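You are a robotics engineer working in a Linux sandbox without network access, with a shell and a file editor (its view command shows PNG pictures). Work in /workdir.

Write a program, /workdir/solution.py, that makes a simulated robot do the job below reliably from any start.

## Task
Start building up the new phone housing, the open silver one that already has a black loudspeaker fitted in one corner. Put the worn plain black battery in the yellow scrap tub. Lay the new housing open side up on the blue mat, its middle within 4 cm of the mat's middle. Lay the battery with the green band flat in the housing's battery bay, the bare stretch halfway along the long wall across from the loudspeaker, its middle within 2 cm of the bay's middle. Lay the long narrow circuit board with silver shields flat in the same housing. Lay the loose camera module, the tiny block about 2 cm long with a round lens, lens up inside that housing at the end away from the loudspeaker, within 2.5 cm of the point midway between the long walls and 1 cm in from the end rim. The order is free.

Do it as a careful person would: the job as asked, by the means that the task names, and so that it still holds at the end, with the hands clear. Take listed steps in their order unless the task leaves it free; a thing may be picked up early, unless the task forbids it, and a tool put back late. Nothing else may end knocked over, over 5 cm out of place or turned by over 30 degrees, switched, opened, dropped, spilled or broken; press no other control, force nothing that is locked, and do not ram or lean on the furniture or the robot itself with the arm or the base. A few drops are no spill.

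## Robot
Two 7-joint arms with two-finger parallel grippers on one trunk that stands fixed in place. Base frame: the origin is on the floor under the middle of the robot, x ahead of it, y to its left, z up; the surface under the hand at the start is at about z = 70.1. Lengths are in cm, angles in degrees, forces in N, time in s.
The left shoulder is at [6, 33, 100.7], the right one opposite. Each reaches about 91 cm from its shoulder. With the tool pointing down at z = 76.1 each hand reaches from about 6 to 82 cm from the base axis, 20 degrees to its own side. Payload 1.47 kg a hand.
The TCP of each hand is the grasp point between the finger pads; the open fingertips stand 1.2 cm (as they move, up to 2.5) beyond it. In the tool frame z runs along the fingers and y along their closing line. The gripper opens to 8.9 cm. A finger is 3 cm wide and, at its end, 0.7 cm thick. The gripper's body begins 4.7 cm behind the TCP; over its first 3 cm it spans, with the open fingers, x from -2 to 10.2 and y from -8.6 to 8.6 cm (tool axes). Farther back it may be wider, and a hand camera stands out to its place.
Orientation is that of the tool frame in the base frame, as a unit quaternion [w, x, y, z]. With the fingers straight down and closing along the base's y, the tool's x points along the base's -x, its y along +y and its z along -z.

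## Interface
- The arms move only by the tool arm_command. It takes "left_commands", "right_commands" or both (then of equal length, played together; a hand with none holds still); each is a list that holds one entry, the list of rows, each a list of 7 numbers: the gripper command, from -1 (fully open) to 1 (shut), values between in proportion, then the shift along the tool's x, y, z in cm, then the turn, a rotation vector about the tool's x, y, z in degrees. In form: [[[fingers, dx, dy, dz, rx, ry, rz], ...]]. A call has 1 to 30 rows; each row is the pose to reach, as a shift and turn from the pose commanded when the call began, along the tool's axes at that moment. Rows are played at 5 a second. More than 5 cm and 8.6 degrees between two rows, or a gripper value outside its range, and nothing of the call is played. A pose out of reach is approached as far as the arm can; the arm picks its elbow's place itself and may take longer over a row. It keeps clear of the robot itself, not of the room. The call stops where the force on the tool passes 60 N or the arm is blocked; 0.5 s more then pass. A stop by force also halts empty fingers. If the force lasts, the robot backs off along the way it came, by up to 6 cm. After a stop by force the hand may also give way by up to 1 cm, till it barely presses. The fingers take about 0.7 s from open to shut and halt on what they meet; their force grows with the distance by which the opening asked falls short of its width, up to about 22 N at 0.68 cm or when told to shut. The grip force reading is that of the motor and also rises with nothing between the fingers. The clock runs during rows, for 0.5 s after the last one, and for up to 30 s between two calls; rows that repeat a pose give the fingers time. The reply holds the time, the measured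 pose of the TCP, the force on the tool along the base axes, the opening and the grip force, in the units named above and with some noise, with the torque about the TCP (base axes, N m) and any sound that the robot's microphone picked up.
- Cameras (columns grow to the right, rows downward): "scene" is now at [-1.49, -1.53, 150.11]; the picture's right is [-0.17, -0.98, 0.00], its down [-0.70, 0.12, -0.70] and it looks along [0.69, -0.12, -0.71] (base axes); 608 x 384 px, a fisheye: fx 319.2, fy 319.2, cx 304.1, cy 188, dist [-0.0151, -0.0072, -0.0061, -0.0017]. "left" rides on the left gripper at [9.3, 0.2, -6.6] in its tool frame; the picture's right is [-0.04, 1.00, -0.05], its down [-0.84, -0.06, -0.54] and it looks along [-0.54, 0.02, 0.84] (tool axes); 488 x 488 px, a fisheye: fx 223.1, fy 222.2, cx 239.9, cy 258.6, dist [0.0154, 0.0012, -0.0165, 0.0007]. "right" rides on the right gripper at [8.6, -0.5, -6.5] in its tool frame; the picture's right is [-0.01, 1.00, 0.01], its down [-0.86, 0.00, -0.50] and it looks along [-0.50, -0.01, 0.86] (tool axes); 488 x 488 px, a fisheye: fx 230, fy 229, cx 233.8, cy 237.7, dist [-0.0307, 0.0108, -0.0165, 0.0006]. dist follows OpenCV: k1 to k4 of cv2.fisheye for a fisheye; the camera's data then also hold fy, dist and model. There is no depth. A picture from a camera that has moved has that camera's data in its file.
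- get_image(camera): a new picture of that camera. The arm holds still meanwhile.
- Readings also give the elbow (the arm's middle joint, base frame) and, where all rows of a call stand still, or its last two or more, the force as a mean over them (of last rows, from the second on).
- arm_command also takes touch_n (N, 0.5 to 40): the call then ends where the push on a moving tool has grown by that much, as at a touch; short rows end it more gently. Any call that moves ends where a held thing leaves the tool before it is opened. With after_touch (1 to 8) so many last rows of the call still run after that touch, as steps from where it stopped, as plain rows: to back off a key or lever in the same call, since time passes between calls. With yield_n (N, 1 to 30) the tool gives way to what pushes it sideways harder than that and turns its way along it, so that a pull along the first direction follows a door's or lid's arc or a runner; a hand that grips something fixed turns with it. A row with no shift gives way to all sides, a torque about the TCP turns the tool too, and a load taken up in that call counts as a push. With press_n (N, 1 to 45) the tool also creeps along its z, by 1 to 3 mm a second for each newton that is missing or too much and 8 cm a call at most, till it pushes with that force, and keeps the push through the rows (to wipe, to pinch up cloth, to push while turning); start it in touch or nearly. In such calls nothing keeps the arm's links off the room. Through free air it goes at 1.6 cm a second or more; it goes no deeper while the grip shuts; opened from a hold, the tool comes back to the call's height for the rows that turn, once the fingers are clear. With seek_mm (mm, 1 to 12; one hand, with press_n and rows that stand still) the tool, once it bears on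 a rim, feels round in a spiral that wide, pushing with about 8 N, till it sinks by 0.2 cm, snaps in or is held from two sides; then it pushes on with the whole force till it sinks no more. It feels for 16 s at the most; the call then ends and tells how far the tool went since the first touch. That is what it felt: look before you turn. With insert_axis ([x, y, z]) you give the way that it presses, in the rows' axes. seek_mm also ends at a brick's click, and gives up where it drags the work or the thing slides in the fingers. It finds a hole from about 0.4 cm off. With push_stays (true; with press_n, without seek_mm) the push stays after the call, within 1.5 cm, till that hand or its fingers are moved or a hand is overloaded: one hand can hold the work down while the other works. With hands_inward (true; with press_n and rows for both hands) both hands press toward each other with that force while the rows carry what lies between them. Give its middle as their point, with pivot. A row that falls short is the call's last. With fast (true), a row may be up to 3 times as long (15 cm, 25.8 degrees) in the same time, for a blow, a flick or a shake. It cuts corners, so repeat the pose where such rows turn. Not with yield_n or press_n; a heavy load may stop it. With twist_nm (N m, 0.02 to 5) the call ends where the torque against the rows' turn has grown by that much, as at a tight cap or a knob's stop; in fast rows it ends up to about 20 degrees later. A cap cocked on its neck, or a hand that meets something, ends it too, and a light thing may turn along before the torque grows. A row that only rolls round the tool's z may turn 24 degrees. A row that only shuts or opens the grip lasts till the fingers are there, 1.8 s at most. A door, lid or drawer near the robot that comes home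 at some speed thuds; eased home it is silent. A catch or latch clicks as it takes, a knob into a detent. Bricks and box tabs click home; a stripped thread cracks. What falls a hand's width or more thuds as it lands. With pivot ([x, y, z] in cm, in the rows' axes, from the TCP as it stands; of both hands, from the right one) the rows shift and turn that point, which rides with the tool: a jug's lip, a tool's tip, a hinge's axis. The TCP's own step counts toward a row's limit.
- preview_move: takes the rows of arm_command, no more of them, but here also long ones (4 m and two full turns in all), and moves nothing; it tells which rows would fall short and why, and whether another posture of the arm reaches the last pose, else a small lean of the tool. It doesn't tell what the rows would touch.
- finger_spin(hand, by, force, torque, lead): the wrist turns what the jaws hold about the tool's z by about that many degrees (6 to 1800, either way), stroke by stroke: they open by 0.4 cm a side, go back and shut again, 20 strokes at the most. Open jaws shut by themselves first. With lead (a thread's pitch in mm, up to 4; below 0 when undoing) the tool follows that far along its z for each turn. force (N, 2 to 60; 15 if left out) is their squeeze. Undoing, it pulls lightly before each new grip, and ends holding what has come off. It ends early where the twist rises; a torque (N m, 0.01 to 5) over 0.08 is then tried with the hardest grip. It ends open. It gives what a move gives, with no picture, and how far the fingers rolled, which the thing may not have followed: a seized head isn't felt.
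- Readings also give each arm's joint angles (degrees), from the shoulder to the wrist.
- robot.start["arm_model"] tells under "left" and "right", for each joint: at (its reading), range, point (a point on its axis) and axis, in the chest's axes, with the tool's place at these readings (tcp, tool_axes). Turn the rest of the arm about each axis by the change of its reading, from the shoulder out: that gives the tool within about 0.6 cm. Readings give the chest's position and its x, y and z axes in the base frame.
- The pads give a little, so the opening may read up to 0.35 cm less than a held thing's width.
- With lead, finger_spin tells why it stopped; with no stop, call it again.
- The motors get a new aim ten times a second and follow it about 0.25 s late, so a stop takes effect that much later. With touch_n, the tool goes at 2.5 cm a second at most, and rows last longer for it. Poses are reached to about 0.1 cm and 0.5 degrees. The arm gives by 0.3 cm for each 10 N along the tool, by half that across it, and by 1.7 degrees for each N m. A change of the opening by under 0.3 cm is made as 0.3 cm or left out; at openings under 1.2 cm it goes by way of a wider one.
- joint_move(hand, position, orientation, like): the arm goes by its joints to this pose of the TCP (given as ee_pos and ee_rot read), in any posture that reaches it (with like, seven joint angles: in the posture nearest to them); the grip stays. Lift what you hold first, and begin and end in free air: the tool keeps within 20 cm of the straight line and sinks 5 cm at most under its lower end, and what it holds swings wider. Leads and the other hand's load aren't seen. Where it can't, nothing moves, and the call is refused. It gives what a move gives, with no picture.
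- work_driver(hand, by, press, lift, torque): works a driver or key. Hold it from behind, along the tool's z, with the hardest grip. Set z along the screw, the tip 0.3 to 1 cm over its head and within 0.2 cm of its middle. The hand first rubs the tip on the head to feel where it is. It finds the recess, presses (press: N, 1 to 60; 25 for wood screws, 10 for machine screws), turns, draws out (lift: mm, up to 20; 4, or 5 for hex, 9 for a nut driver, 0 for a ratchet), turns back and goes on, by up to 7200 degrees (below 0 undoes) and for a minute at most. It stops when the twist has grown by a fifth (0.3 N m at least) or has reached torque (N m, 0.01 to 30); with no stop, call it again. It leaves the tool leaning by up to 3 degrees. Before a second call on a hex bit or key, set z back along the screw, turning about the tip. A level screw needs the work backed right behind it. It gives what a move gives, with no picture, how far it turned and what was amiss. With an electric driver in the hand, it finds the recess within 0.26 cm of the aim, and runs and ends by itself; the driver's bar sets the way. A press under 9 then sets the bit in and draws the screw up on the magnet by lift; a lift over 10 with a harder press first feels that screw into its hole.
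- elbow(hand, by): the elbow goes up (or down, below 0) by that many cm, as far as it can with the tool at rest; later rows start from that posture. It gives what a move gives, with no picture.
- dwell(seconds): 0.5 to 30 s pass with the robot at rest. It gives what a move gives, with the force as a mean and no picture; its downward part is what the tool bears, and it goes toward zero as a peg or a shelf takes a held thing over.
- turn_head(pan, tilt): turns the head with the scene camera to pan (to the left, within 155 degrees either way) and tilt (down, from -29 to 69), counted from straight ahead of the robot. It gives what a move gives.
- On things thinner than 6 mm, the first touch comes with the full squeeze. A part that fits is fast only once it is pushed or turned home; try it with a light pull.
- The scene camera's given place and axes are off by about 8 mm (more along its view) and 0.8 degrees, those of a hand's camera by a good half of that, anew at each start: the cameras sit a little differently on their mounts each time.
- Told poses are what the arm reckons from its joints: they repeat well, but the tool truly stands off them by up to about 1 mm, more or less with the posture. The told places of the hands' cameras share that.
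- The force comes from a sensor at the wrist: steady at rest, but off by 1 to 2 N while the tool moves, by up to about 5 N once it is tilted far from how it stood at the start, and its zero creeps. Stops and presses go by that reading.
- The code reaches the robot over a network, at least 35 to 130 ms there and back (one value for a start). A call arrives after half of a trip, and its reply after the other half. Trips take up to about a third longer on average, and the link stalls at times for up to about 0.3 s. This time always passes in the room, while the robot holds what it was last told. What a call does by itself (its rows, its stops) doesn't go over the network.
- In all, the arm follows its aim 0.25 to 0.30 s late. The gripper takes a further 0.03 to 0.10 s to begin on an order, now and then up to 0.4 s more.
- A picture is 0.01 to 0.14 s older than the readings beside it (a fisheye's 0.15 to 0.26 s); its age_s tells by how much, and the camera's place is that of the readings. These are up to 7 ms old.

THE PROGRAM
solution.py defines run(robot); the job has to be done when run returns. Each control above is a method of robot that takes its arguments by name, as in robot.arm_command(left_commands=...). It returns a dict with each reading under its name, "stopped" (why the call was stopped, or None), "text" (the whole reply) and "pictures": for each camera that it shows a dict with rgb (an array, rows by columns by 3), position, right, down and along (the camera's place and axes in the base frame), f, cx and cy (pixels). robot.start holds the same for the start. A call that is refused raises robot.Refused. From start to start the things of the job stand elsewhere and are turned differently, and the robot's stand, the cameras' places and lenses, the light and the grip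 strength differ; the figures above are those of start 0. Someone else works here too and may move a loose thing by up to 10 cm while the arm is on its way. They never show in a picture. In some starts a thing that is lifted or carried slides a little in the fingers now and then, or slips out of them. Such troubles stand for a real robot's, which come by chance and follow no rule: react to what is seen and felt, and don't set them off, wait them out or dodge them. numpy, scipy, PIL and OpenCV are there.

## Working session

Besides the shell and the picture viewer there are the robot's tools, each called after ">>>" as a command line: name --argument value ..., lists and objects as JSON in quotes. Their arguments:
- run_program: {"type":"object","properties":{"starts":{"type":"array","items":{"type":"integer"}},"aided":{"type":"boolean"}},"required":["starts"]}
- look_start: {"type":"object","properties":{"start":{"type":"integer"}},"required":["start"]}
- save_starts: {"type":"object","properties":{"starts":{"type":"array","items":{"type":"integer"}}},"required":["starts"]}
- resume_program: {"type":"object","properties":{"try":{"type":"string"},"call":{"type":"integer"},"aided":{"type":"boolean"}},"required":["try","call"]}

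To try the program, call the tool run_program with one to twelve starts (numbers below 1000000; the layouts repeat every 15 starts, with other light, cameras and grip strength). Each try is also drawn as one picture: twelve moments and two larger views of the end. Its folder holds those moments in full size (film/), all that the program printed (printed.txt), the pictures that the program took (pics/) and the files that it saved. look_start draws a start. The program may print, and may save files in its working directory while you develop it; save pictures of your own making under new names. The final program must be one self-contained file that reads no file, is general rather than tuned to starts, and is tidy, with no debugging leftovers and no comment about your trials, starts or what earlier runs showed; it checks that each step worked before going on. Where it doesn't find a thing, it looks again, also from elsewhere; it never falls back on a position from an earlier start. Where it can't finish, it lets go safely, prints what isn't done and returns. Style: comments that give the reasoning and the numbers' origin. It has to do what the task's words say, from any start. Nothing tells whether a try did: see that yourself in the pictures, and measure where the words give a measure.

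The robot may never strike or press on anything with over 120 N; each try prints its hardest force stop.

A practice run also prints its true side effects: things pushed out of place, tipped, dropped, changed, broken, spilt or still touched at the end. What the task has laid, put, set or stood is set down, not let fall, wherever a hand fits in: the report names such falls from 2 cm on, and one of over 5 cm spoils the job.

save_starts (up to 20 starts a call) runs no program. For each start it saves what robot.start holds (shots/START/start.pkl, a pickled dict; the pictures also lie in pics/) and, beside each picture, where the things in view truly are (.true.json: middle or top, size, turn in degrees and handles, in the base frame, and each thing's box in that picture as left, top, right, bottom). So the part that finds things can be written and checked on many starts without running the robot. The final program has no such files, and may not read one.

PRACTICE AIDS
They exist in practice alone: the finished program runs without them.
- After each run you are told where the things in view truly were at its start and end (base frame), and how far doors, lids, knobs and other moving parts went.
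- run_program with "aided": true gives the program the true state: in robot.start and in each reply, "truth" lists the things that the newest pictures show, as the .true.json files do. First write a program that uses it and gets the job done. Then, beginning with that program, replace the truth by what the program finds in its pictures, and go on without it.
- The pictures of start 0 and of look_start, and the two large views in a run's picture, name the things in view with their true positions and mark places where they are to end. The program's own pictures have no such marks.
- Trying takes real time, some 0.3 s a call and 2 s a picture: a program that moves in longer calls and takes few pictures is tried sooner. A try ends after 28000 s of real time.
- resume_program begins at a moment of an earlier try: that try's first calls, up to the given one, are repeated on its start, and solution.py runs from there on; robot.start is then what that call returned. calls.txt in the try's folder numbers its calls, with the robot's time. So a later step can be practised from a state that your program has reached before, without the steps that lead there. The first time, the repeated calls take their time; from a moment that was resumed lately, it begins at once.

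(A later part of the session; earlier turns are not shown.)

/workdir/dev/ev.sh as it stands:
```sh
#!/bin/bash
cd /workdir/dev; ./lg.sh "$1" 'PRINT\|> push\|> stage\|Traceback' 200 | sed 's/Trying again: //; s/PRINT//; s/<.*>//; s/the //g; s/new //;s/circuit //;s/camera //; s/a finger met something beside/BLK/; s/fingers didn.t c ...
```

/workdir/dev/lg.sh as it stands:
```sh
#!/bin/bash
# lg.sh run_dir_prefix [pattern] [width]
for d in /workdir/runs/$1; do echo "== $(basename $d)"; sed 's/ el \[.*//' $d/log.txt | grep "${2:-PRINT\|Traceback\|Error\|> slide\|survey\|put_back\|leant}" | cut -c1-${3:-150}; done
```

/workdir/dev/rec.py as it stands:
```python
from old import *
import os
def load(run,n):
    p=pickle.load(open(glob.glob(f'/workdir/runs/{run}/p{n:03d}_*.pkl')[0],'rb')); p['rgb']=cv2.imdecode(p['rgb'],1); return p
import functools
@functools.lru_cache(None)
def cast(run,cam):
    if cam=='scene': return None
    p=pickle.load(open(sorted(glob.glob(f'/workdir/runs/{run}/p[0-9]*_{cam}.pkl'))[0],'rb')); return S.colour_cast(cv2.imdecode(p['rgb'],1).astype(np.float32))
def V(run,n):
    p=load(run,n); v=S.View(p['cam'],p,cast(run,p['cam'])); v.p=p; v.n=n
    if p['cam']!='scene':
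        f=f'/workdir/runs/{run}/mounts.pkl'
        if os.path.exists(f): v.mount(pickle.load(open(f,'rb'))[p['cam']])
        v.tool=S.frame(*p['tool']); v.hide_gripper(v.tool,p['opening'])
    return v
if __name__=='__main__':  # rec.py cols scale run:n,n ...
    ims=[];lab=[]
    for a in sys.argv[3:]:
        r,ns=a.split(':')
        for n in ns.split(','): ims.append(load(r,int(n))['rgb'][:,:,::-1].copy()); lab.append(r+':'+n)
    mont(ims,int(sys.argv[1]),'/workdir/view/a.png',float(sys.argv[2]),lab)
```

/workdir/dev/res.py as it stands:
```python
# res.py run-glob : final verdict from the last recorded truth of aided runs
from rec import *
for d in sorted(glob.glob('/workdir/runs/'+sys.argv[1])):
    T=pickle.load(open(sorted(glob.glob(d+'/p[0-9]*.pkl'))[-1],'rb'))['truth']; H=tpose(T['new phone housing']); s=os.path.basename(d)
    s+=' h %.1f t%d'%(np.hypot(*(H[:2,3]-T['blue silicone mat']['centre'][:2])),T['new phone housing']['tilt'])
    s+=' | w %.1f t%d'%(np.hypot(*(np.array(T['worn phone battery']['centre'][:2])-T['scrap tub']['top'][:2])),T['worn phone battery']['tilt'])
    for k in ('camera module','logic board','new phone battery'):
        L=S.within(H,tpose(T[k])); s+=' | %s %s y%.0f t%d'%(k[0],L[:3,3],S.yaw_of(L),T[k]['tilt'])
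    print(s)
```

>>> run_program --starts '[207,208,213,214,216,233,234,235]' --aided true

```text
start 207: the program ran to its end; ended at 565 s after 395 calls; force stops 0; side effects: none; picture: runs/031_start207/film.png
truly, at the start (base frame, cm): worn phone battery middle [54.1, -9.3, 71.6], turned 104.0 degrees; scrap tub top [58.8, -33.9, 71.6], turned 80.0 degrees; new phone housing middle [48.1, 19.6, 74.6], turned -88.0 degrees; blue silicone mat middle [52.3, 3.2, 71.5], turned -97.0 degrees; new phone battery middle [66.0, -26.4, 71.4], turned -94.0 degrees; new housing battery bay top [47.5, 20.9, 74.4], turned -88.0 degrees; logic board middle [82.3, 2.5, 71.3], turned 97.0 degrees; new housing bracket seat top [54.9, 20.3, 74.4], turned -88.0 degrees; new charging board middle [41.1, 20.4, 74.6], turned -88.0 degrees; cracked loudspeaker middle [42.9, 17.1, 74.5], turned -88.0 degrees; tool case lid middle [49.2, 18.9, 74.1], turned to -0.0 degrees (shut 0.0, open 178.0); clear tool case middle [49.2, 19.0, 72.5], turned -89.0 degrees; faceted silver screwdriver middle [50.0, 17.7, 72.3], turned -83.0 degrees; small red and white brush middle [52.7, 15.1, 72.1], turned 91.0 degrees; bamboo probe stick middle [52.6, 15.9, 71.9], turned 92.0 degrees; pale green cable tie middle [49.2, 30.7, 68.5], turned 131.0 degrees
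truly, at the end (base frame, cm): worn phone battery middle [58.6, -34.1, 71.8], turned 73.0 degrees; scrap tub top [58.8, -34.6, 71.7], turned 82.0 degrees; new phone housing middle [52.1, 3.1, 71.8], turned -172.0 degrees; blue silicone mat middle [52.3, 3.2, 71.5], turned -97.0 degrees; new phone battery middle [53.2, 4.3, 71.7], turned 8.0 degrees; new housing battery bay top [53.3, 3.9, 71.6], turned -172.0 degrees; logic board middle [50.9, 0.6, 71.8], turned -172.0 degrees; camera module middle [52.6, -1.9, 71.9], turned 98.0 degrees; new housing bracket seat top [53.4, -3.6, 71.6], turned -172.0 degrees; tweezer leg middle [40.1, -16.9, 72.0], turned to -0.0 degrees (shut 0.0, open 3.0); ribbed driver swivel cap middle [45.7, 19.6, 72.3], turned to 0.0 degrees (shut 0.0, open 360.0); curved tweezers middle [41.0, -17.0, 71.7], turned -31.0 degrees; tool case lid middle [49.3, 18.8, 74.1], turned to -0.0 degrees (shut 0.0, open 178.0); teal driver swivel cap middle [45.2, 18.3, 72.3], turned to -0.0 degrees (shut 0.0, open 360.0); faceted driver swivel cap middle [43.9, 16.9, 72.2], turned to 0.0 degrees (shut 0.0, open 360.0); pale green cable tie middle [49.2, 30.7, 68.5], turned 131.0 degrees
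truly, parts that move: tool case lid turns from 0 (shut) to 178 (open) degrees: -0 at the start, -0 to -0 on the way, -0 at the end; blue ringed driver swivel cap turns from 0 (shut) to 360 (open) degrees: 0 at the start, 0 to 0 on the way, -0 at the end; tweezer leg turns from 0 (shut) to 3 (open) degrees: -0 at the start, -0 to -0 on the way, -0 at the end; black ringed driver swivel cap turns from 0 (shut) to 360 (open) degrees: -0 at the start, -0 to -0 on the way, -0 at the end; clear drawer slides from -42 (shut) to 130 (open) mm: 0 at the start, 0 to 0 on the way, 0 at the end; faceted driver swivel cap turns from 0 (shut) to 360 (open) degrees: 0 at the start, 0 to 0 on the way, 0 at the end; teal driver swivel cap turns from 0 (shut) to 360 (open) degrees: -0 at the start, -0 to -0 on the way, -0 at the end; ribbed driver swivel cap turns from 0 (shut) to 360 (open) degrees: 0 at the start, 0 to 0 on the way, 0 at the end
Done: all five parts were seen in their places.

start 208: the program ran to its end; ended at 498 s after 363 calls; force stops 0; side effects: none; picture: runs/031_start208/film.png
truly, at the start (base frame, cm): worn phone battery middle [50.8, -4.7, 70.4], turned -108.0 degrees; scrap tub top [59.9, -41.2, 70.3], turned 81.0 degrees; new phone housing middle [45.1, 23.6, 73.4], turned -88.0 degrees; blue silicone mat middle [49.4, 7.2, 70.2], turned -97.0 degrees; new phone battery middle [61.5, -24.0, 70.1], turned -84.0 degrees; new housing battery bay top [44.5, 24.9, 73.2], turned -88.0 degrees; logic board middle [74.3, 6.9, 70.1], turned 109.0 degrees; camera module middle [62.3, 14.3, 70.5], turned 98.0 degrees; new housing bracket seat top [51.9, 24.2, 73.2], turned -88.0 degrees; cracked loudspeaker middle [39.9, 21.1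, 73.3], turned -88.0 degrees; new charging board middle [38.1, 24.4, 73.3], turned -88.0 degrees; tool case lid middle [46.3, 22.9, 72.9], turned to -0.0 degrees (shut 0.0, open 178.0); faceted driver swivel cap middle [40.8, 21.0, 71.0], turned to 0.0 degrees (shut 0.0, open 360.0); teal driver swivel cap middle [42.1, 22.4, 71.0], turned to -0.0 degrees (shut 0.0, open 360.0); faceted silver screwdriver middle [47.1, 21.7, 71.0], turned -83.0 degrees; clear tool case middle [46.3, 23.0, 71.3], turned -89.0 degrees
truly, at the end (base frame, cm): worn phone battery middle [59.7, -41.2, 70.5], turned -100.0 degrees; scrap tub top [59.8, -41.2, 70.3], turned 81.0 degrees; new phone housing middle [49.1, 6.9, 70.6], turned -173.0 degrees; blue silicone mat middle [49.4, 7.2, 70.2], turned -97.0 degrees; new phone battery middle [50.5, 8.2, 70.5], turned 7.0 degrees; new housing battery bay top [50.3, 7.6, 70.3], turned -173.0 degrees; logic board middle [47.9, 4.5, 70.6], turned -171.0 degrees; camera module middle [49.6, 2.0, 70.6], turned 97.0 degrees; new housing bracket seat top [50.3, 0.2, 70.3], turned -173.0 degrees; ribbed driver swivel cap middle [42.7, 23.6, 71.1], turned to -0.0 degrees (shut 0.0, open 360.0); tool case lid middle [46.3, 22.8, 72.9], turned to -0.0 degrees (shut 0.0, open 178.0); teal driver swivel cap middle [42.2, 22.3, 71.0], turned to -0.0 degrees (shut 0.0, open 360.0); faceted driver swivel cap middle [40.9, 20.9, 71.0], turned to 0.0 degrees (shut 0.0, open 360.0); ribbed silver screwdriver middle [48.8, 24.8, 71.1], turned -79.0 degrees; clear tool case middle [46.3, 22.9, 71.3], turned -90.0 degrees; teal screwdriver middle [48.3, 23.4, 71.0], turned -80.0 degrees
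truly, parts that move: tool case lid turns from 0 (shut) to 178 (open) degrees: -0 at the start, -0 to -0 on the way, -0 at the end; faceted driver swivel cap turns from 0 (shut) to 360 (open) degrees: 0 at the start, 0 to 0 on the way, 0 at the end; teal driver swivel cap turns from 0 (shut) to 360 (open) degrees: -0 at the start, -0 to -0 on the way, -0 at the end; tweezer leg turns from 0 (shut) to 3 (open) degrees: -0 at the start, -0 to -0 on the way, -0 at the end; blue ringed driver swivel cap turns from 0 (shut) to 360 (open) degrees: 0 at the start, 0 to 0 on the way, 0 at the end; black ringed driver swivel cap turns from 0 (shut) to 360 (open) degrees: -0 at the start, -0 to -0 on the way, -0 at the end; extractor rotor turns from 0 (shut) to 360 (open) degrees: -0 at the start, -0 to -0 on the way, -0 at the end; clear drawer slides from -42 (shut) to 130 (open) mm: 0 at the start, 0 to 0 on the way, 0 at the end
Done: all five parts were seen in their places.

start 213: the program ran to its end; ended at 467 s after 314 calls; force stops 0; side effects: none; picture: runs/031_start213/film.png
truly, at the start (base frame, cm): worn phone battery middle [57.0, 1.7, 70.6], turned 88.0 degrees; scrap tub top [74.7, -20.2, 70.6], turned 23.0 degrees; new phone housing middle [49.2, 30.8, 73.6], turned -86.0 degrees; blue silicone mat middle [54.3, 13.9, 70.4], turned -92.0 degrees; new phone battery middle [78.1, 1.4, 70.4], turned -68.0 degrees; new housing battery bay top [48.5, 32.0, 73.4], turned -86.0 degrees; logic board middle [76.4, 8.6, 70.3], turned 122.0 degrees; new housing bracket seat top [55.9, 31.7, 73.4], turned -86.0 degrees; cracked loudspeaker middle [44.0, 28.1, 73.5], turned -86.0 degrees; new charging board middle [42.1, 31.3, 73.6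], turned -86.0 degrees; tweezer leg middle [43.8, -7.1, 71.0], turned to -0.0 degrees (shut 0.0, open 3.0); tool case lid middle [50.3, 30.1, 73.1], turned to -0.0 degrees (shut 0.0, open 178.0); curved tweezers middle [44.7, -7.2, 70.7], turned -26.0 degrees; brass screwdriver with a blue ring middle [51.7, -4.4, 71.2], turned -78.0 degrees; faceted driver swivel cap middle [45.0, 28.0, 71.2], turned to 0.0 degrees (shut 0.0, open 360.0); faceted silver screwdriver middle [51.2, 29.0, 71.3], turned -81.0 degrees
truly, at the end (base frame, cm): worn phone battery middle [74.7, -20.1, 70.8], turned 23.0 degrees; scrap tub top [74.7, -20.2, 70.6], turned 23.0 degrees; new phone housing middle [54.1, 13.6, 70.8], turned -166.0 degrees; blue silicone mat middle [54.3, 13.9, 70.4], turned -92.0 degrees; new phone battery middle [55.1, 14.9, 70.7], turned 14.0 degrees; new housing battery bay top [55.2, 14.5, 70.6], turned -166.0 degrees; logic board middle [53.1, 11.0, 70.8], turned -166.0 degrees; camera module middle [55.2, 8.8, 70.8], turned -77.0 degrees; new housing bracket seat top [56.1, 7.1, 70.6], turned -166.0 degrees; ribbed driver swivel cap middle [46.7, 30.7, 71.3], turned to -0.0 degrees (shut 0.0, open 360.0); faceted driver swivel cap middle [45.1, 27.9, 71.2], turned to -0.0 degrees (shut 0.0, open 360.0); teal driver swivel cap middle [46.3, 29.4, 71.3], turned to -0.0 degrees (shut 0.0, open 360.0); tool case lid middle [50.4, 30.0, 73.1], turned to -0.0 degrees (shut 0.0, open 178.0); clear tool case middle [50.4, 30.1, 71.5], turned -87.0 degrees; faceted silver screwdriver middle [51.2, 28.9, 71.3], turned -81.0 degrees; ribbed silver screwdriver middle [52.8, 32.1, 71.3], turned -76.0 degrees
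truly, parts that move: tweezer leg turns from 0 (shut) to 3 (open) degrees: -0 at the start, -0 to -0 on the way, -0 at the end; tool case lid turns from 0 (shut) to 178 (open) degrees: -0 at the start, -0 to -0 on the way, -0 at the end; faceted driver swivel cap turns from 0 (shut) to 360 (open) degrees: 0 at the start, 0 to 0 on the way, -0 at the end; black ringed driver swivel cap turns from 0 (shut) to 360 (open) degrees: -0 at the start, -0 to -0 on the way, -0 at the end; blue ringed driver swivel cap turns from 0 (shut) to 360 (open) degrees: 0 at the start, 0 to 0 on the way, 0 at the end; clear drawer slides from -42 (shut) to 130 (open) mm: 0 at the start, 0 to 0 on the way, 0 at the end; teal driver swivel cap turns from 0 (shut) to 360 (open) degrees: -0 at the start, -0 to -0 on the way, -0 at the end; ribbed driver swivel cap turns from 0 (shut) to 360 (open) degrees: -0 at the start, -0 to -0 on the way, -0 at the end
Done: all five parts were seen in their places.

start 214: the program ran to its end; ended at 718 s after 482 calls; force stops 0; side effects: new phone housing was let fall 2 cm into its place; picture: runs/031_start214/film.png
truly, at the start (base frame, cm): worn phone battery middle [50.9, -8.4, 71.2], turned 65.0 degrees; scrap tub top [68.8, -34.9, 71.1], turned 79.0 degrees; new phone housing middle [45.9, 21.5, 74.2], turned -87.0 degrees; blue silicone mat middle [49.6, 4.0, 71.0], turned -98.0 degrees; new phone battery middle [73.9, -11.7, 70.9], turned -103.0 degrees; new housing battery bay top [45.2, 22.7, 74.0], turned -87.0 degrees; logic board middle [72.1, 0.3, 70.9], turned -138.0 degrees; camera module middle [62.8, 11.2, 71.3], turned -82.0 degrees; new housing bracket seat top [52.6, 22.2, 74.0], turned -87.0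 degrees; brass screwdriver with a blue ring middle [45.3, -14.0, 71.7], turned -84.0 degrees; blue ringed driver swivel cap middle [39.1, -14.7, 71.7], turned to 0.0 degrees (shut 0.0, open 360.0); tweezer leg middle [37.2, -16.0, 71.6], turned to -0.0 degrees (shut 0.0, open 3.0); cable bracket middle [59.5, -10.3, 71.1], turned -85.0 degrees; curved tweezers middle [38.1, -16.1, 71.3], turned -31.0 degrees; cracked loudspeaker middle [40.7, 18.9, 74.1], turned -87.0 degrees; new charging board middle [38.8, 22.1, 74.1], turned -87.0 degrees
truly, at the end (base frame, cm): worn phone battery middle [68.9, -34.7, 71.3], turned 79.0 degrees; scrap tub top [68.8, -34.9, 71.1], turned 79.0 degrees; new phone housing middle [48.3, 6.0, 71.4], turned -173.0 degrees; blue silicone mat middle [49.6, 4.0, 71.0], turned -98.0 degrees; new phone battery middle [49.8, 7.2, 71.3], turned 7.0 degrees; new housing battery bay top [49.5, 6.8, 71.1], turned -173.0 degrees; logic board middle [46.8, 3.6, 71.4], turned -172.0 degrees; camera module middle [48.7, 1.1, 71.4], turned -83.0 degrees; new housing bracket seat top [49.5, -0.7, 71.1], turned -173.0 degrees; ribbed driver swivel cap middle [43.4, 21.4, 71.9], turned to -0.0 degrees (shut 0.0, open 360.0); tool case lid middle [47.1, 20.7, 73.7], turned to -0.0 degrees (shut 0.0, open 178.0); teal driver swivel cap middle [43.0, 20.1, 71.8], turned to -0.0 degrees (shut 0.0, open 360.0); faceted driver swivel cap middle [41.7, 18.7, 71.8], turned to -0.0 degrees (shut 0.0, open 360.0); pale green cable tie middle [46.6, 31.6, 68.0], turned 131.0 degrees; tweezer leg middle [37.2, -16.0, 71.6], turned to -0.0 degrees (shut 0.0, open 3.0); ribbed silver screwdriver middle [49.5, 22.8, 71.9], turned -77.0 degrees
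truly, parts that move: blue ringed driver swivel cap turns from 0 (shut) to 360 (open) degrees: 0 at the start, 0 to 0 on the way, 0 at the end; tweezer leg turns from 0 (shut) to 3 (open) degrees: -0 at the start, -0 to -0 on the way, -0 at the end; tool case lid turns from 0 (shut) to 178 (open) degrees: -0 at the start, -0 to -0 on the way, -0 at the end; teal driver swivel cap turns from 0 (shut) to 360 (open) degrees: -0 at the start, -0 to -0 on the way, -0 at the end; faceted driver swivel cap turns from 0 (shut) to 360 (open) degrees: 0 at the start, 0 to 0 on the way, -0 at the end; black ringed driver swivel cap turns from 0 (shut) to 360 (open) degrees: -0 at the start, -0 to -0 on the way, -0 at the end; extractor rotor turns from 0 (shut) to 360 (open) degrees: -0 at the start, -0 to -0 on the way, -0 at the end; clear drawer slides from -42 (shut) to 130 (open) mm: 0 at the start, 0 to 0 on the way, 0 at the end
Done: all five parts were seen in their places.

start 216: the program ran to its end; ended at 566 s after 383 calls; force stops 0; side effects: none; picture: runs/031_start216/film.png
truly, at the start (base frame, cm): worn phone battery middle [47.2, -12.7, 70.2], turned 91.0 degrees; scrap tub top [56.2, -38.3, 70.2], turned 60.0 degrees; new phone housing middle [42.2, 17.6, 73.2], turned -87.0 degrees; blue silicone mat middle [46.0, 0.0, 70.0], turned -99.0 degrees; new phone battery middle [68.3, -13.9, 69.9], turned -110.0 degrees; new housing battery bay top [41.6, 18.9, 73.0], turned -87.0 degrees; logic board middle [70.4, -3.2, 69.9], turned -119.0 degrees; camera module middle [59.4, 5.7, 70.3], turned -81.0 degrees; new housing bracket seat top [49.0, 18.4, 73.0], turned -87.0 degrees; cable bracket middle [55.5, -14.7, 70.1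], turned -87.0 degrees; yellow scrap tub middle [56.2, -38.3, 72.2], turned 60.0 degrees; alcohol damper pot middle [72.6, -23.4, 71.3], turned -139.0 degrees; brass screwdriver with a blue ring middle [41.2, -17.9, 70.7], turned -85.0 degrees; new charging board middle [35.2, 18.3, 73.1], turned -87.0 degrees; tool case lid middle [43.4, 16.9, 72.7], turned to -0.0 degrees (shut 0.0, open 178.0); cracked loudspeaker middle [37.1, 15.0, 73.1], turned -87.0 degrees
truly, at the end (base frame, cm): worn phone battery middle [56.3, -38.4, 70.4], turned 60.0 degrees; scrap tub top [56.2, -38.3, 70.2], turned 60.0 degrees; new phone housing middle [45.9, 0.0, 70.4], turned -174.0 degrees; blue silicone mat middle [46.0, 0.0, 70.0], turned -99.0 degrees; new phone battery middle [47.1, 1.0, 70.3], turned 5.0 degrees; new housing battery bay top [47.1, 0.7, 70.1], turned -174.0 degrees; logic board middle [44.6, -2.3, 70.4], turned -174.0 degrees; camera module middle [46.2, -5.0, 70.4], turned -84.0 degrees; new housing bracket seat top [46.9, -6.7, 70.1], turned -174.0 degrees; tweezer leg middle [33.0, -19.6, 70.6], turned to -0.0 degrees (shut 0.0, open 3.0); curved tweezers middle [33.9, -19.8, 70.3], turned -33.0 degrees; tool case lid middle [43.4, 16.8, 72.7], turned to -0.0 degrees (shut 0.0, open 178.0); ribbed driver swivel cap middle [39.8, 17.6, 70.9], turned to -0.0 degrees (shut 0.0, open 360.0); brass screwdriver with a blue ring middle [41.2, -17.9, 70.7], turned -85.0 degrees; pale green cable tie middle [44.0, 27.6, 67.0], turned 129.0 degrees; teal driver swivel cap middle [39.3, 16.3, 70.8], turned to -0.0 degrees (shut 0.0, open 360.0)
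truly, parts that move: tool case lid turns from 0 (shut) to 178 (open) degrees: -0 at the start, -0 to -0 on the way, -0 at the end; blue ringed driver swivel cap turns from 0 (shut) to 360 (open) degrees: 0 at the start, 0 to 0 on the way, 0 at the end; tweezer leg turns from 0 (shut) to 3 (open) degrees: -0 at the start, -0 to -0 on the way, -0 at the end; teal driver swivel cap turns from 0 (shut) to 360 (open) degrees: -0 at the start, -0 to -0 on the way, -0 at the end; black ringed driver swivel cap turns from 0 (shut) to 360 (open) degrees: -0 at the start, -0 to -0 on the way, -0 at the end; clear drawer slides from -42 (shut) to 130 (open) mm: 0 at the start, 0 to 0 on the way, 0 at the end; ribbed driver swivel cap turns from 0 (shut) to 360 (open) degrees: -0 at the start, -0 to -0 on the way, -0 at the end; faceted driver swivel cap turns from 0 (shut) to 360 (open) degrees: -0 at the start, -0 to -0 on the way, -0 at the end
Done: all five parts were seen in their places.

start 233: the program ran to its end; ended at 489 s after 326 calls; force stops 0; side effects: none; picture: runs/031_start233/film.png
truly, at the start (base frame, cm): worn phone battery middle [44.2, 1.9, 71.4], turned 91.0 degrees; scrap tub top [63.8, -28.8, 71.4], turned -44.0 degrees; new phone housing middle [36.8, 30.1, 74.3], turned -84.0 degrees; blue silicone mat middle [41.4, 14.4, 71.2], turned -90.0 degrees; new phone battery middle [85.7, -7.3, 71.1], turned -63.0 degrees; new housing battery bay top [36.1, 31.3, 74.0], turned -84.0 degrees; logic board middle [64.1, -1.9, 71.1], turned 54.0 degrees; camera module middle [53.4, 22.7, 71.5], turned 114.0 degrees; new housing bracket seat top [43.5, 31.2, 74.0], turned -84.0 degrees; alcohol damper pot middle [72.9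, -4.4, 72.5], turned -125.0 degrees; cable bracket middle [53.3, 1.6, 71.3], turned -77.0 degrees; tool case lid middle [38.0, 29.5, 73.8], turned to -0.0 degrees (shut 0.0, open 178.0); yellow scrap tub middle [63.8, -28.8, 73.3], turned -44.0 degrees; ribbed silver screwdriver middle [40.3, 31.7, 71.9], turned -75.0 degrees; cracked loudspeaker middle [31.7, 27.3, 74.2], turned -84.0 degrees; faceted silver screwdriver middle [38.8, 28.3, 71.9], turned -80.0 degrees
truly, at the end (base frame, cm): worn phone battery middle [63.8, -28.7, 71.5], turned 136.0 degrees; scrap tub top [63.8, -28.7, 71.4], turned -44.0 degrees; new phone housing middle [41.4, 13.8, 71.6], turned -164.0 degrees; blue silicone mat middle [41.4, 14.4, 71.2], turned -90.0 degrees; new phone battery middle [42.3, 15.2, 71.5], turned 16.0 degrees; new housing battery bay top [42.5, 14.7, 71.3], turned -164.0 degrees; logic board middle [40.5, 11.0, 71.6], turned -164.0 degrees; camera module middle [42.6, 9.0, 71.6], turned 106.0 degrees; new housing bracket seat top [43.6, 7.3, 71.3], turned -164.0 degrees; tool case lid middle [38.1, 29.4, 73.8], turned to -0.0 degrees (shut 0.0, open 178.0); ribbed driver swivel cap middle [34.4, 29.9, 71.9], turned to -0.1 degrees (shut 0.0, open 360.0); teal driver swivel cap middle [34.0, 28.6, 71.9], turned to -0.1 degrees (shut 0.0, open 360.0); ribbed silver screwdriver middle [40.4, 31.6, 71.9], turned -75.0 degrees; faceted driver swivel cap middle [32.8, 27.1, 71.9], turned to 0.0 degrees (shut 0.0, open 360.0); teal screwdriver middle [40.1, 30.2, 71.9], turned -75.0 degrees; clear tool case middle [38.1, 29.5, 72.2], turned -85.0 degrees
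truly, parts that move: tool case lid turns from 0 (shut) to 178 (open) degrees: -0 at the start, -0 to -0 on the way, -0 at the end; black ringed driver swivel cap turns from 0 (shut) to 360 (open) degrees: -0 at the start, -0 to -0 on the way, -0 at the end; blue ringed driver swivel cap turns from 0 (shut) to 360 (open) degrees: 0 at the start, 0 to 0 on the way, 0 at the end; tweezer leg turns from 0 (shut) to 3 (open) degrees: -0 at the start, -0 to -0 on the way, -0 at the end; extractor rotor turns from 0 (shut) to 360 (open) degrees: -0 at the start, -0 to -0 on the way, -0 at the end; clear drawer slides from -42 (shut) to 130 (open) mm: 0 at the start, 0 to 0 on the way, 0 at the end; faceted driver swivel cap turns from 0 (shut) to 360 (open) degrees: 0 at the start, 0 to 0 on the way, 0 at the end; teal driver swivel cap turns from 0 (shut) to 360 (open) degrees: -0.1 at the start, -0.1 to -0.1 on the way, -0.1 at the end
Done: all five parts were seen in their places.

start 234: the program ran to its end; ended at 453 s after 318 calls; force stops 0; side effects: none; picture: runs/031_start234/film.png
truly, at the start (base frame, cm): worn phone battery middle [49.9, 6.8, 71.4], turned -116.0 degrees; scrap tub top [66.3, -18.0, 71.4], turned 158.0 degrees; new phone housing middle [40.1, 34.8, 74.4], turned -77.0 degrees; blue silicone mat middle [46.5, 18.9, 71.2], turned -87.0 degrees; new phone battery middle [69.9, 2.7, 71.2], turned -87.0 degrees; new housing battery bay top [39.3, 36.0, 74.2], turned -77.0 degrees; logic board middle [71.6, 9.4, 71.1], turned 103.0 degrees; camera module middle [58.2, 28.6, 71.5], turned -51.0 degrees; new housing bracket seat top [46.7, 36.8, 74.2], turned -77.0 degrees; brass screwdriver with a blue ring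 middle [45.7, 0.4, 72.0], turned -73.0 degrees; blue ringed driver swivel cap middle [39.7, -1.4, 72.0], turned to 0.0 degrees (shut 0.0, open 360.0); tweezer leg middle [38.1, -3.0, 71.8], turned to -0.0 degrees (shut 0.0, open 3.0); curved tweezers middle [39.0, -3.0, 71.5], turned -20.0 degrees; tool case lid middle [41.4, 34.4, 73.9], turned to -0.0 degrees (shut 0.0, open 178.0); cracked loudspeaker middle [35.5, 31.4, 74.3], turned -77.0 degrees; new charging board middle [33.1, 34.3, 74.4], turned -77.0 degrees
truly, at the end (base frame, cm): worn phone battery middle [66.3, -18.1, 71.6], turned -23.0 degrees; scrap tub top [66.3, -18.0, 71.4], turned 158.0 degrees; new phone housing middle [46.3, 18.7, 71.6], turned -162.0 degrees; blue silicone mat middle [46.5, 18.9, 71.2], turned -87.0 degrees; new phone battery middle [47.2, 20.2, 71.5], turned -162.0 degrees; new housing battery bay top [47.3, 19.7, 71.4], turned -162.0 degrees; logic board middle [45.5, 16.1, 71.6], turned -163.0 degrees; camera module middle [47.8, 13.9, 71.6], turned -72.0 degrees; new housing bracket seat top [48.7, 12.4, 71.4], turned -162.0 degrees; tool case lid middle [41.5, 34.2, 73.9], turned to -0.0 degrees (shut 0.0, open 178.0); ribbed driver swivel cap middle [37.7, 34.3, 72.1], turned to -0.0 degrees (shut 0.0, open 360.0); teal driver swivel cap middle [37.5, 32.9, 72.1], turned to -0.0 degrees (shut 0.0, open 360.0); faceted driver swivel cap middle [36.5, 31.3, 72.0], turned to -0.0 degrees (shut 0.0, open 360.0); clear tool case middle [41.4, 34.3, 72.3], turned -79.0 degrees; ribbed silver screwdriver middle [43.5, 36.7, 72.1], turned -68.0 degrees; teal screwdriver middle [43.3, 35.3, 72.1], turned -68.0 degrees
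truly, parts that move: blue ringed driver swivel cap turns from 0 (shut) to 360 (open) degrees: 0 at the start, 0 to 0 on the way, 0 at the end; tweezer leg turns from 0 (shut) to 3 (open) degrees: -0 at the start, -0 to -0 on the way, -0 at the end; tool case lid turns from 0 (shut) to 178 (open) degrees: -0 at the start, -0 to -0 on the way, -0 at the end; faceted driver swivel cap turns from 0 (shut) to 360 (open) degrees: 0 at the start, 0 to 0 on the way, -0 at the end; black ringed driver swivel cap turns from 0 (shut) to 360 (open) degrees: -0 at the start, -0 to -0 on the way, -0 at the end; clear drawer slides from -42 (shut) to 130 (open) mm: 0 at the start, 0 to 0 on the way, 0 at the end; teal driver swivel cap turns from 0 (shut) to 360 (open) degrees: -0 at the start, -0 to -0 on the way, -0 at the end; ribbed driver swivel cap turns from 0 (shut) to 360 (open) degrees: -0 at the start, -0 to -0 on the way, -0 at the end
Done: all five parts were seen in their places.

start 235: the program ran to its end; ended at 480 s after 312 calls; force stops 0; side effects: none; picture: runs/031_start235/film.png
truly, at the start (base frame, cm): worn phone battery middle [55.2, -8.8, 71.3], turned -93.0 degrees; scrap tub top [73.7, -31.9, 71.3], turned 69.0 degrees; new phone housing middle [49.8, 21.8, 74.3], turned -89.0 degrees; blue silicone mat middle [53.3, 3.6, 71.1], turned -97.0 degrees; new phone battery middle [76.8, -6.9, 71.1], turned -82.0 degrees; new housing battery bay top [49.1, 23.1, 74.1], turned -89.0 degrees; logic board middle [76.2, 0.5, 71.0], turned -133.0 degrees; camera module middle [66.1, 10.4, 71.4], turned 99.0 degrees; new housing bracket seat top [56.5, 22.3, 74.1], turned -89.0 degrees; brass screwdriver with a blue ring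 middle [49.3, -14.4, 71.8], turned -83.0 degrees; blue ringed driver swivel cap middle [43.1, -15.2, 71.8], turned to 0.0 degrees (shut 0.0, open 360.0); cable bracket middle [63.5, -10.5, 71.3], turned -84.0 degrees; tweezer leg middle [41.2, -16.6, 71.7], turned to -0.0 degrees (shut 0.0, open 3.0); curved tweezers middle [42.1, -16.7, 71.4], turned -30.0 degrees; new charging board middle [42.7, 22.7, 74.3], turned -89.0 degrees; cracked loudspeaker middle [44.5, 19.4, 74.2], turned -89.0 degrees
truly, at the end (base frame, cm): worn phone battery middle [73.6, -31.8, 71.5], turned -111.0 degrees; scrap tub top [73.7, -31.9, 71.3], turned 69.0 degrees; new phone housing middle [52.6, 3.4, 71.5], turned -175.0 degrees; blue silicone mat middle [53.3, 3.6, 71.1], turned -97.0 degrees; new phone battery middle [53.8, 4.5, 71.4], turned 5.0 degrees; new housing battery bay top [53.8, 4.1, 71.2], turned -175.0 degrees; logic board middle [51.4, 1.0, 71.5], turned -175.0 degrees; camera module middle [52.9, -1.6, 71.5], turned 95.0 degrees; new housing bracket seat top [53.6, -3.4, 71.2], turned -175.0 degrees; ribbed driver swivel cap middle [47.3, 21.9, 72.0], turned to -0.0 degrees (shut 0.0, open 360.0); teal driver swivel cap middle [46.8, 20.6, 72.0], turned to -0.0 degrees (shut 0.0, open 360.0); tool case lid middle [50.9, 21.0, 73.8], turned to -0.0 degrees (shut 0.0, open 178.0); faceted driver swivel cap middle [45.5, 19.2, 71.9], turned to -0.0 degrees (shut 0.0, open 360.0); tweezer leg middle [41.2, -16.6, 71.7], turned to -0.0 degrees (shut 0.0, open 3.0); curved tweezers middle [42.1, -16.7, 71.4], turned -30.0 degrees; pale green cable tie middle [49.8, 31.1, 68.1], turned 132.0 degrees
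truly, parts that move: blue ringed driver swivel cap turns from 0 (shut) to 360 (open) degrees: 0 at the start, 0 to 0 on the way, 0 at the end; tweezer leg turns from 0 (shut) to 3 (open) degrees: -0 at the start, -0 to -0 on the way, -0 at the end; tool case lid turns from 0 (shut) to 178 (open) degrees: -0 at the start, -0 to -0 on the way, -0 at the end; faceted driver swivel cap turns from 0 (shut) to 360 (open) degrees: 0 at the start, 0 to 0 on the way, -0 at the end; black ringed driver swivel cap turns from 0 (shut) to 360 (open) degrees: -0 at the start, -0 to -0 on the way, -0 at the end; clear drawer slides from -42 (shut) to 130 (open) mm: 0 at the start, 0 to 0 on the way, 0 at the end; teal driver swivel cap turns from 0 (shut) to 360 (open) degrees: -0 at the start, -0 to -0 on the way, -0 at the end; ribbed driver swivel cap turns from 0 (shut) to 360 (open) degrees: -0 at the start, -0 to -0 on the way, -0 at the end
Done: all five parts were seen in their places.
```

```bash
cd /workdir/dev && ./ev.sh '031*' 1200; python3 res.py '031*'; python3 tr.py 031_start214 100 482
```

```text
031_start207: 91 worn bat SLIP;221 board SLIP;395 DONE;
031_start208: 92 worn bat SLIP;316 bat SLIP;328 sl bat 90 0.59;363 DONE;
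031_start213: 314 DONE;
031_start214: 101 worn bat SLIP;187 hou SLIP;344 MISS bat alone;368 MISS bat alone;392 MISS bat alone;402 sl bat 90 0.40;415 sl bat 0 0.40;432 sl bat 180 0.40;446 sl bat -90 0.40;482 DONE;
031_start216: 247 board SLIP;383 DONE;
031_start233: 326 DONE;
031_start234: 318 DONE;
031_start235: 312 DONE;

031_start207 h 0.2 t0 | w 0.5 t0 | c [ 5.02 -0.2   0.15] y-90 t0 | l [ 2.31 -1.54  0.2 ] y-0 t5 | n [-1.04  1.26  0.1 ] y180 t0
031_start208 h 0.4 t0 | w 0.1 t0 | c [ 4.92 -0.1   0.1 ] y-90 t0 | l [ 2.24 -1.48  0.2 ] y2 t5 | n [-1.12  1.55  0.1 ] y180 t0
031_start213 h 0.4 t0 | w 0.1 t0 | c [ 4.92 -0.09  0.1 ] y89 t0 | l [ 2.28 -1.6   0.2 ] y-0 t4 | n [-1.02  1.28  0.1 ] y-180 t0
031_start214 h 2.4 t0 | w 0.2 t0 | c [ 4.91 -0.2   0.05] y90 t0 | l [ 2.2  -1.78  0.2 ] y1 t4 | n [-1.01  1.64  0.1 ] y180 t0
031_start216 h 0.1 t0 | w 0.1 t0 | c [ 5.   -0.22  0.1 ] y90 t0 | l [ 2.15 -1.53  0.2 ] y-0 t5 | n [-0.87  1.3   0.1 ] y179 t0
031_start233 h 0.6 t0 | w 0.0 t0 | c [ 4.94 -0.17  0.05] y-90 t0 | l [ 2.44 -1.64  0.2 ] y-0 t4 | n [-1.1   1.25  0.1 ] y180 t0
031_start234 h 0.3 t0 | w 0.1 t0 | c [ 5.03 -0.06  0.1 ] y90 t0 | l [ 2.23 -1.56  0.2 ] y-1 t4 | n [-1.15  1.32  0.1 ] y0 t0
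031_start235 h 0.7 t0 | w 0.1 t0 | c [ 5.01 -0.14  0.05] y-90 t0 | l [ 2.29 -1.4   0.2 ] y-0 t5 | n [-0.99  1.29  0.1 ] y-180 t0
! stopped in row 12 (right hand): the he o3.40  worn battery slipped ou|
120  worn battery -> <61.66 -25.22 70.67 y154.9>  ERR [ 0.03  0.03 -0.08] yaw -0.1 truetilt 0 worn G(0)  f0.07 f0.11 f0.72 f0.01 
154  worn battery -> <68.81 -34.72 71.05 y168.8>  ERR [ 0.08  0.04 -0.1 ] yaw -0.2 truetilt 0 ! left hand out of reach, approached as  hous G(-0.5)  f-0.08 f0.16 f0.74 ! stopped in row 10 (left hand): the hel o7.04  housing slipped out of |
206 module F <-3.20 14.96 0.11 y92.0> <-3.25 15.02 -0.05 y92.0> 0 modu G(-0.46)  f0.07 f0.21 f0.59 f0.02 f0.03 
242 module T <4.98 -0.03 0.25 y90.4> <4.91 -0.11 0.05 y90.0> 0 
251 board F <8.30 23.07 -0.16 y36.2> <8.26 23.06 -0.30 y36.0> 0 boar G(0.3) [' t10.0>'] f-0.03 f0.02 f0.60 f0.04 f0.04 
285 module T <4.96 -0.05 0.30 y90.6> <4.91 -0.11 0.05 y90.0> 0 
285 board T <2.29 -1.47 0.32 y0.0> <2.25 -1.54 0.20 y-0.0> 5 
295 battery F <20.45 23.65 -0.19 y71.2> <20.38 23.60 -0.30 y71.0> 0 batt G(0)  f0.06 f0.11 f0.72 f0.02 f0.04 
330 module T <4.99 -0.03 0.22 y90.6> <4.91 -0.11 0.05 y90.0> 0 
330 module T <4.99 -0.03 0.22 y90.6> <4.91 -0.11 0.05 y90.0> 0 
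330 board T <2.31 -1.46 0.28 y0.0> <2.25 -1.54 0.20 y-0.0> 5 
330 battery F <-1.01 1.35 0.24 y179.6 t7.5> <-1.08 1.22 0.10 y180.0> 0 batt G(0) [' t3.5>'] f0.01 f0.47 f1.05 o5.31  fingers didn't close on|
354 module T <4.98 -0.03 0.25 y90.6> <5.02 -0.03 0.05 y90.0> 0 
354 module T <4.98 -0.03 0.25 y90.6> <5.02 -0.03 0.05 y90.0> 0 
354 board T <2.31 -1.50 0.28 y1.1> <2.35 -1.55 0.20 y1.0> 5 
354 battery F <-0.99 1.45 0.26 y178.8 t7.4> <-0.97 1.31 0.10 y179.0> 0 batt G(-2.8) [' t7.4>'] f-0.01 f0.62 f1.14 o5.31  fingers didn't close on|
378 module T <4.97 -0.03 0.23 y90.5> <5.02 -0.03 0.05 y90.0> 0 
378 module T <4.97 -0.03 0.23 y90.5> <5.02 -0.03 0.05 y90.0> 0 
378 board T <2.28 -1.78 0.28 y1.5> <2.32 -1.85 0.20 y2.0> 4 
378 battery F <-1.02 1.46 0.26 y178.7 t7.9> <-0.97 1.31 0.10 y179.0> 0 batt G(2.8)  f-0.02 f0.35 f1.02 o5.24  fingers didn't close on|
402 module T <4.97 -0.05 0.30 y90.8> <5.02 -0.11 0.05 y90.0> 0 
402 module T <4.97 -0.05 0.30 y90.8> <5.02 -0.11 0.05 y90.0> 0 
402 board T <2.29 -1.79 0.33 y1.6> <2.29 -1.89 0.20 y2.0> 4 
402 battery F <-1.00 1.45 0.29 y178.9 t7.4> <-0.95 1.33 0.10 y179.0> 0 push batt  90 0.40 f0.06 f-0.03 
415 module T <4.97 -0.05 0.29 y90.6> <5.02 -0.11 0.05 y90.0> 0 
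415 module T <4.97 -0.05 0.29 y90.6> <5.02 -0.11 0.05 y90.0> 0 
415 board T <2.29 -1.79 0.33 y1.5> <2.29 -1.89 0.20 y2.0> 4 
415 battery F <-0.99 1.44 0.28 y178.9 t7.3> <-0.95 1.33 0.10 y179.0> 0 push batt  0 0.40 f0.82 f0.04 ! left hand out of reach, approached as  
432 module T <4.94 -0.16 0.26 y90.8> <5.01 -0.21 0.05 y90.0> 0 
432 module T <4.94 -0.16 0.26 y90.8> <5.01 -0.21 0.05 y90.0> 0 
432 board T <2.29 -1.80 0.32 y1.5> <2.29 -1.89 0.20 y2.0> 4 
432 battery F <-1.00 1.44 0.28 y178.8 t7.5> <-0.95 1.33 0.10 y179.0> 0 push batt  180 0.40 f2.55 f0.00 
446 module T <4.93 -0.16 0.29 y91.1> <5.01 -0.21 0.05 y90.0> 0 
446 module T <4.93 -0.16 0.29 y91.1> <5.01 -0.21 0.05 y90.0> 0 
446 board T <2.29 -1.79 0.34 y1.5> <2.29 -1.89 0.20 y2.0> 4 
446 battery F <-1.00 1.45 0.29 y178.9 t7.2> <-0.95 1.33 0.10 y179.0> 0 push batt  -90 0.40 f0.73 f0.02 
460 module T <4.94 -0.16 0.20 y91.2> <4.91 -0.20 0.05 y90.0> 0 
460 module T <4.94 -0.16 0.20 y91.2> <4.91 -0.20 0.05 y90.0> 0 
460 board T <2.29 -1.80 0.29 y1.5> <2.20 -1.78 0.20 y1.0> 4 
460 battery T <-1.01 1.61 0.09 y179.9> <-1.01 1.64 0.10 y180.0> 0 
470  worn battery -> <68.82 -34.74 71.05 y168.8>  ERR [ 0.07  0.05 -0.1 ] yaw -0.2 truetilt 0 ! left hand out of reach, approached as  
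481 module T <4.92 -0.18 0.27 y91.0> <4.91 -0.20 0.05 y90.0> 0 
481 module T <4.92 -0.18 0.27 y91.0> <4.91 -0.20 0.05 y90.0> 0 
481 board T <2.28 -1.81 0.33 y1.4> <2.20 -1.78 0.20 y1.0> 4 
481 module T <4.92 -0.18 0.27 y91.0> <4.91 -0.20 0.05 y90.0> 0 
481 module T <4.92 -0.18 0.27 y91.0> <4.91 -0.20 0.05 y90.0> 0 
481 board T <2.28 -1.81 0.33 y1.4> <2.20 -1.78 0.20 y1.0> 4 
481 battery T <-1.01 1.60 0.09 y180.0> <-1.01 1.64 0.10 y180.0> 0 o8.88  Done: all five parts we|
```

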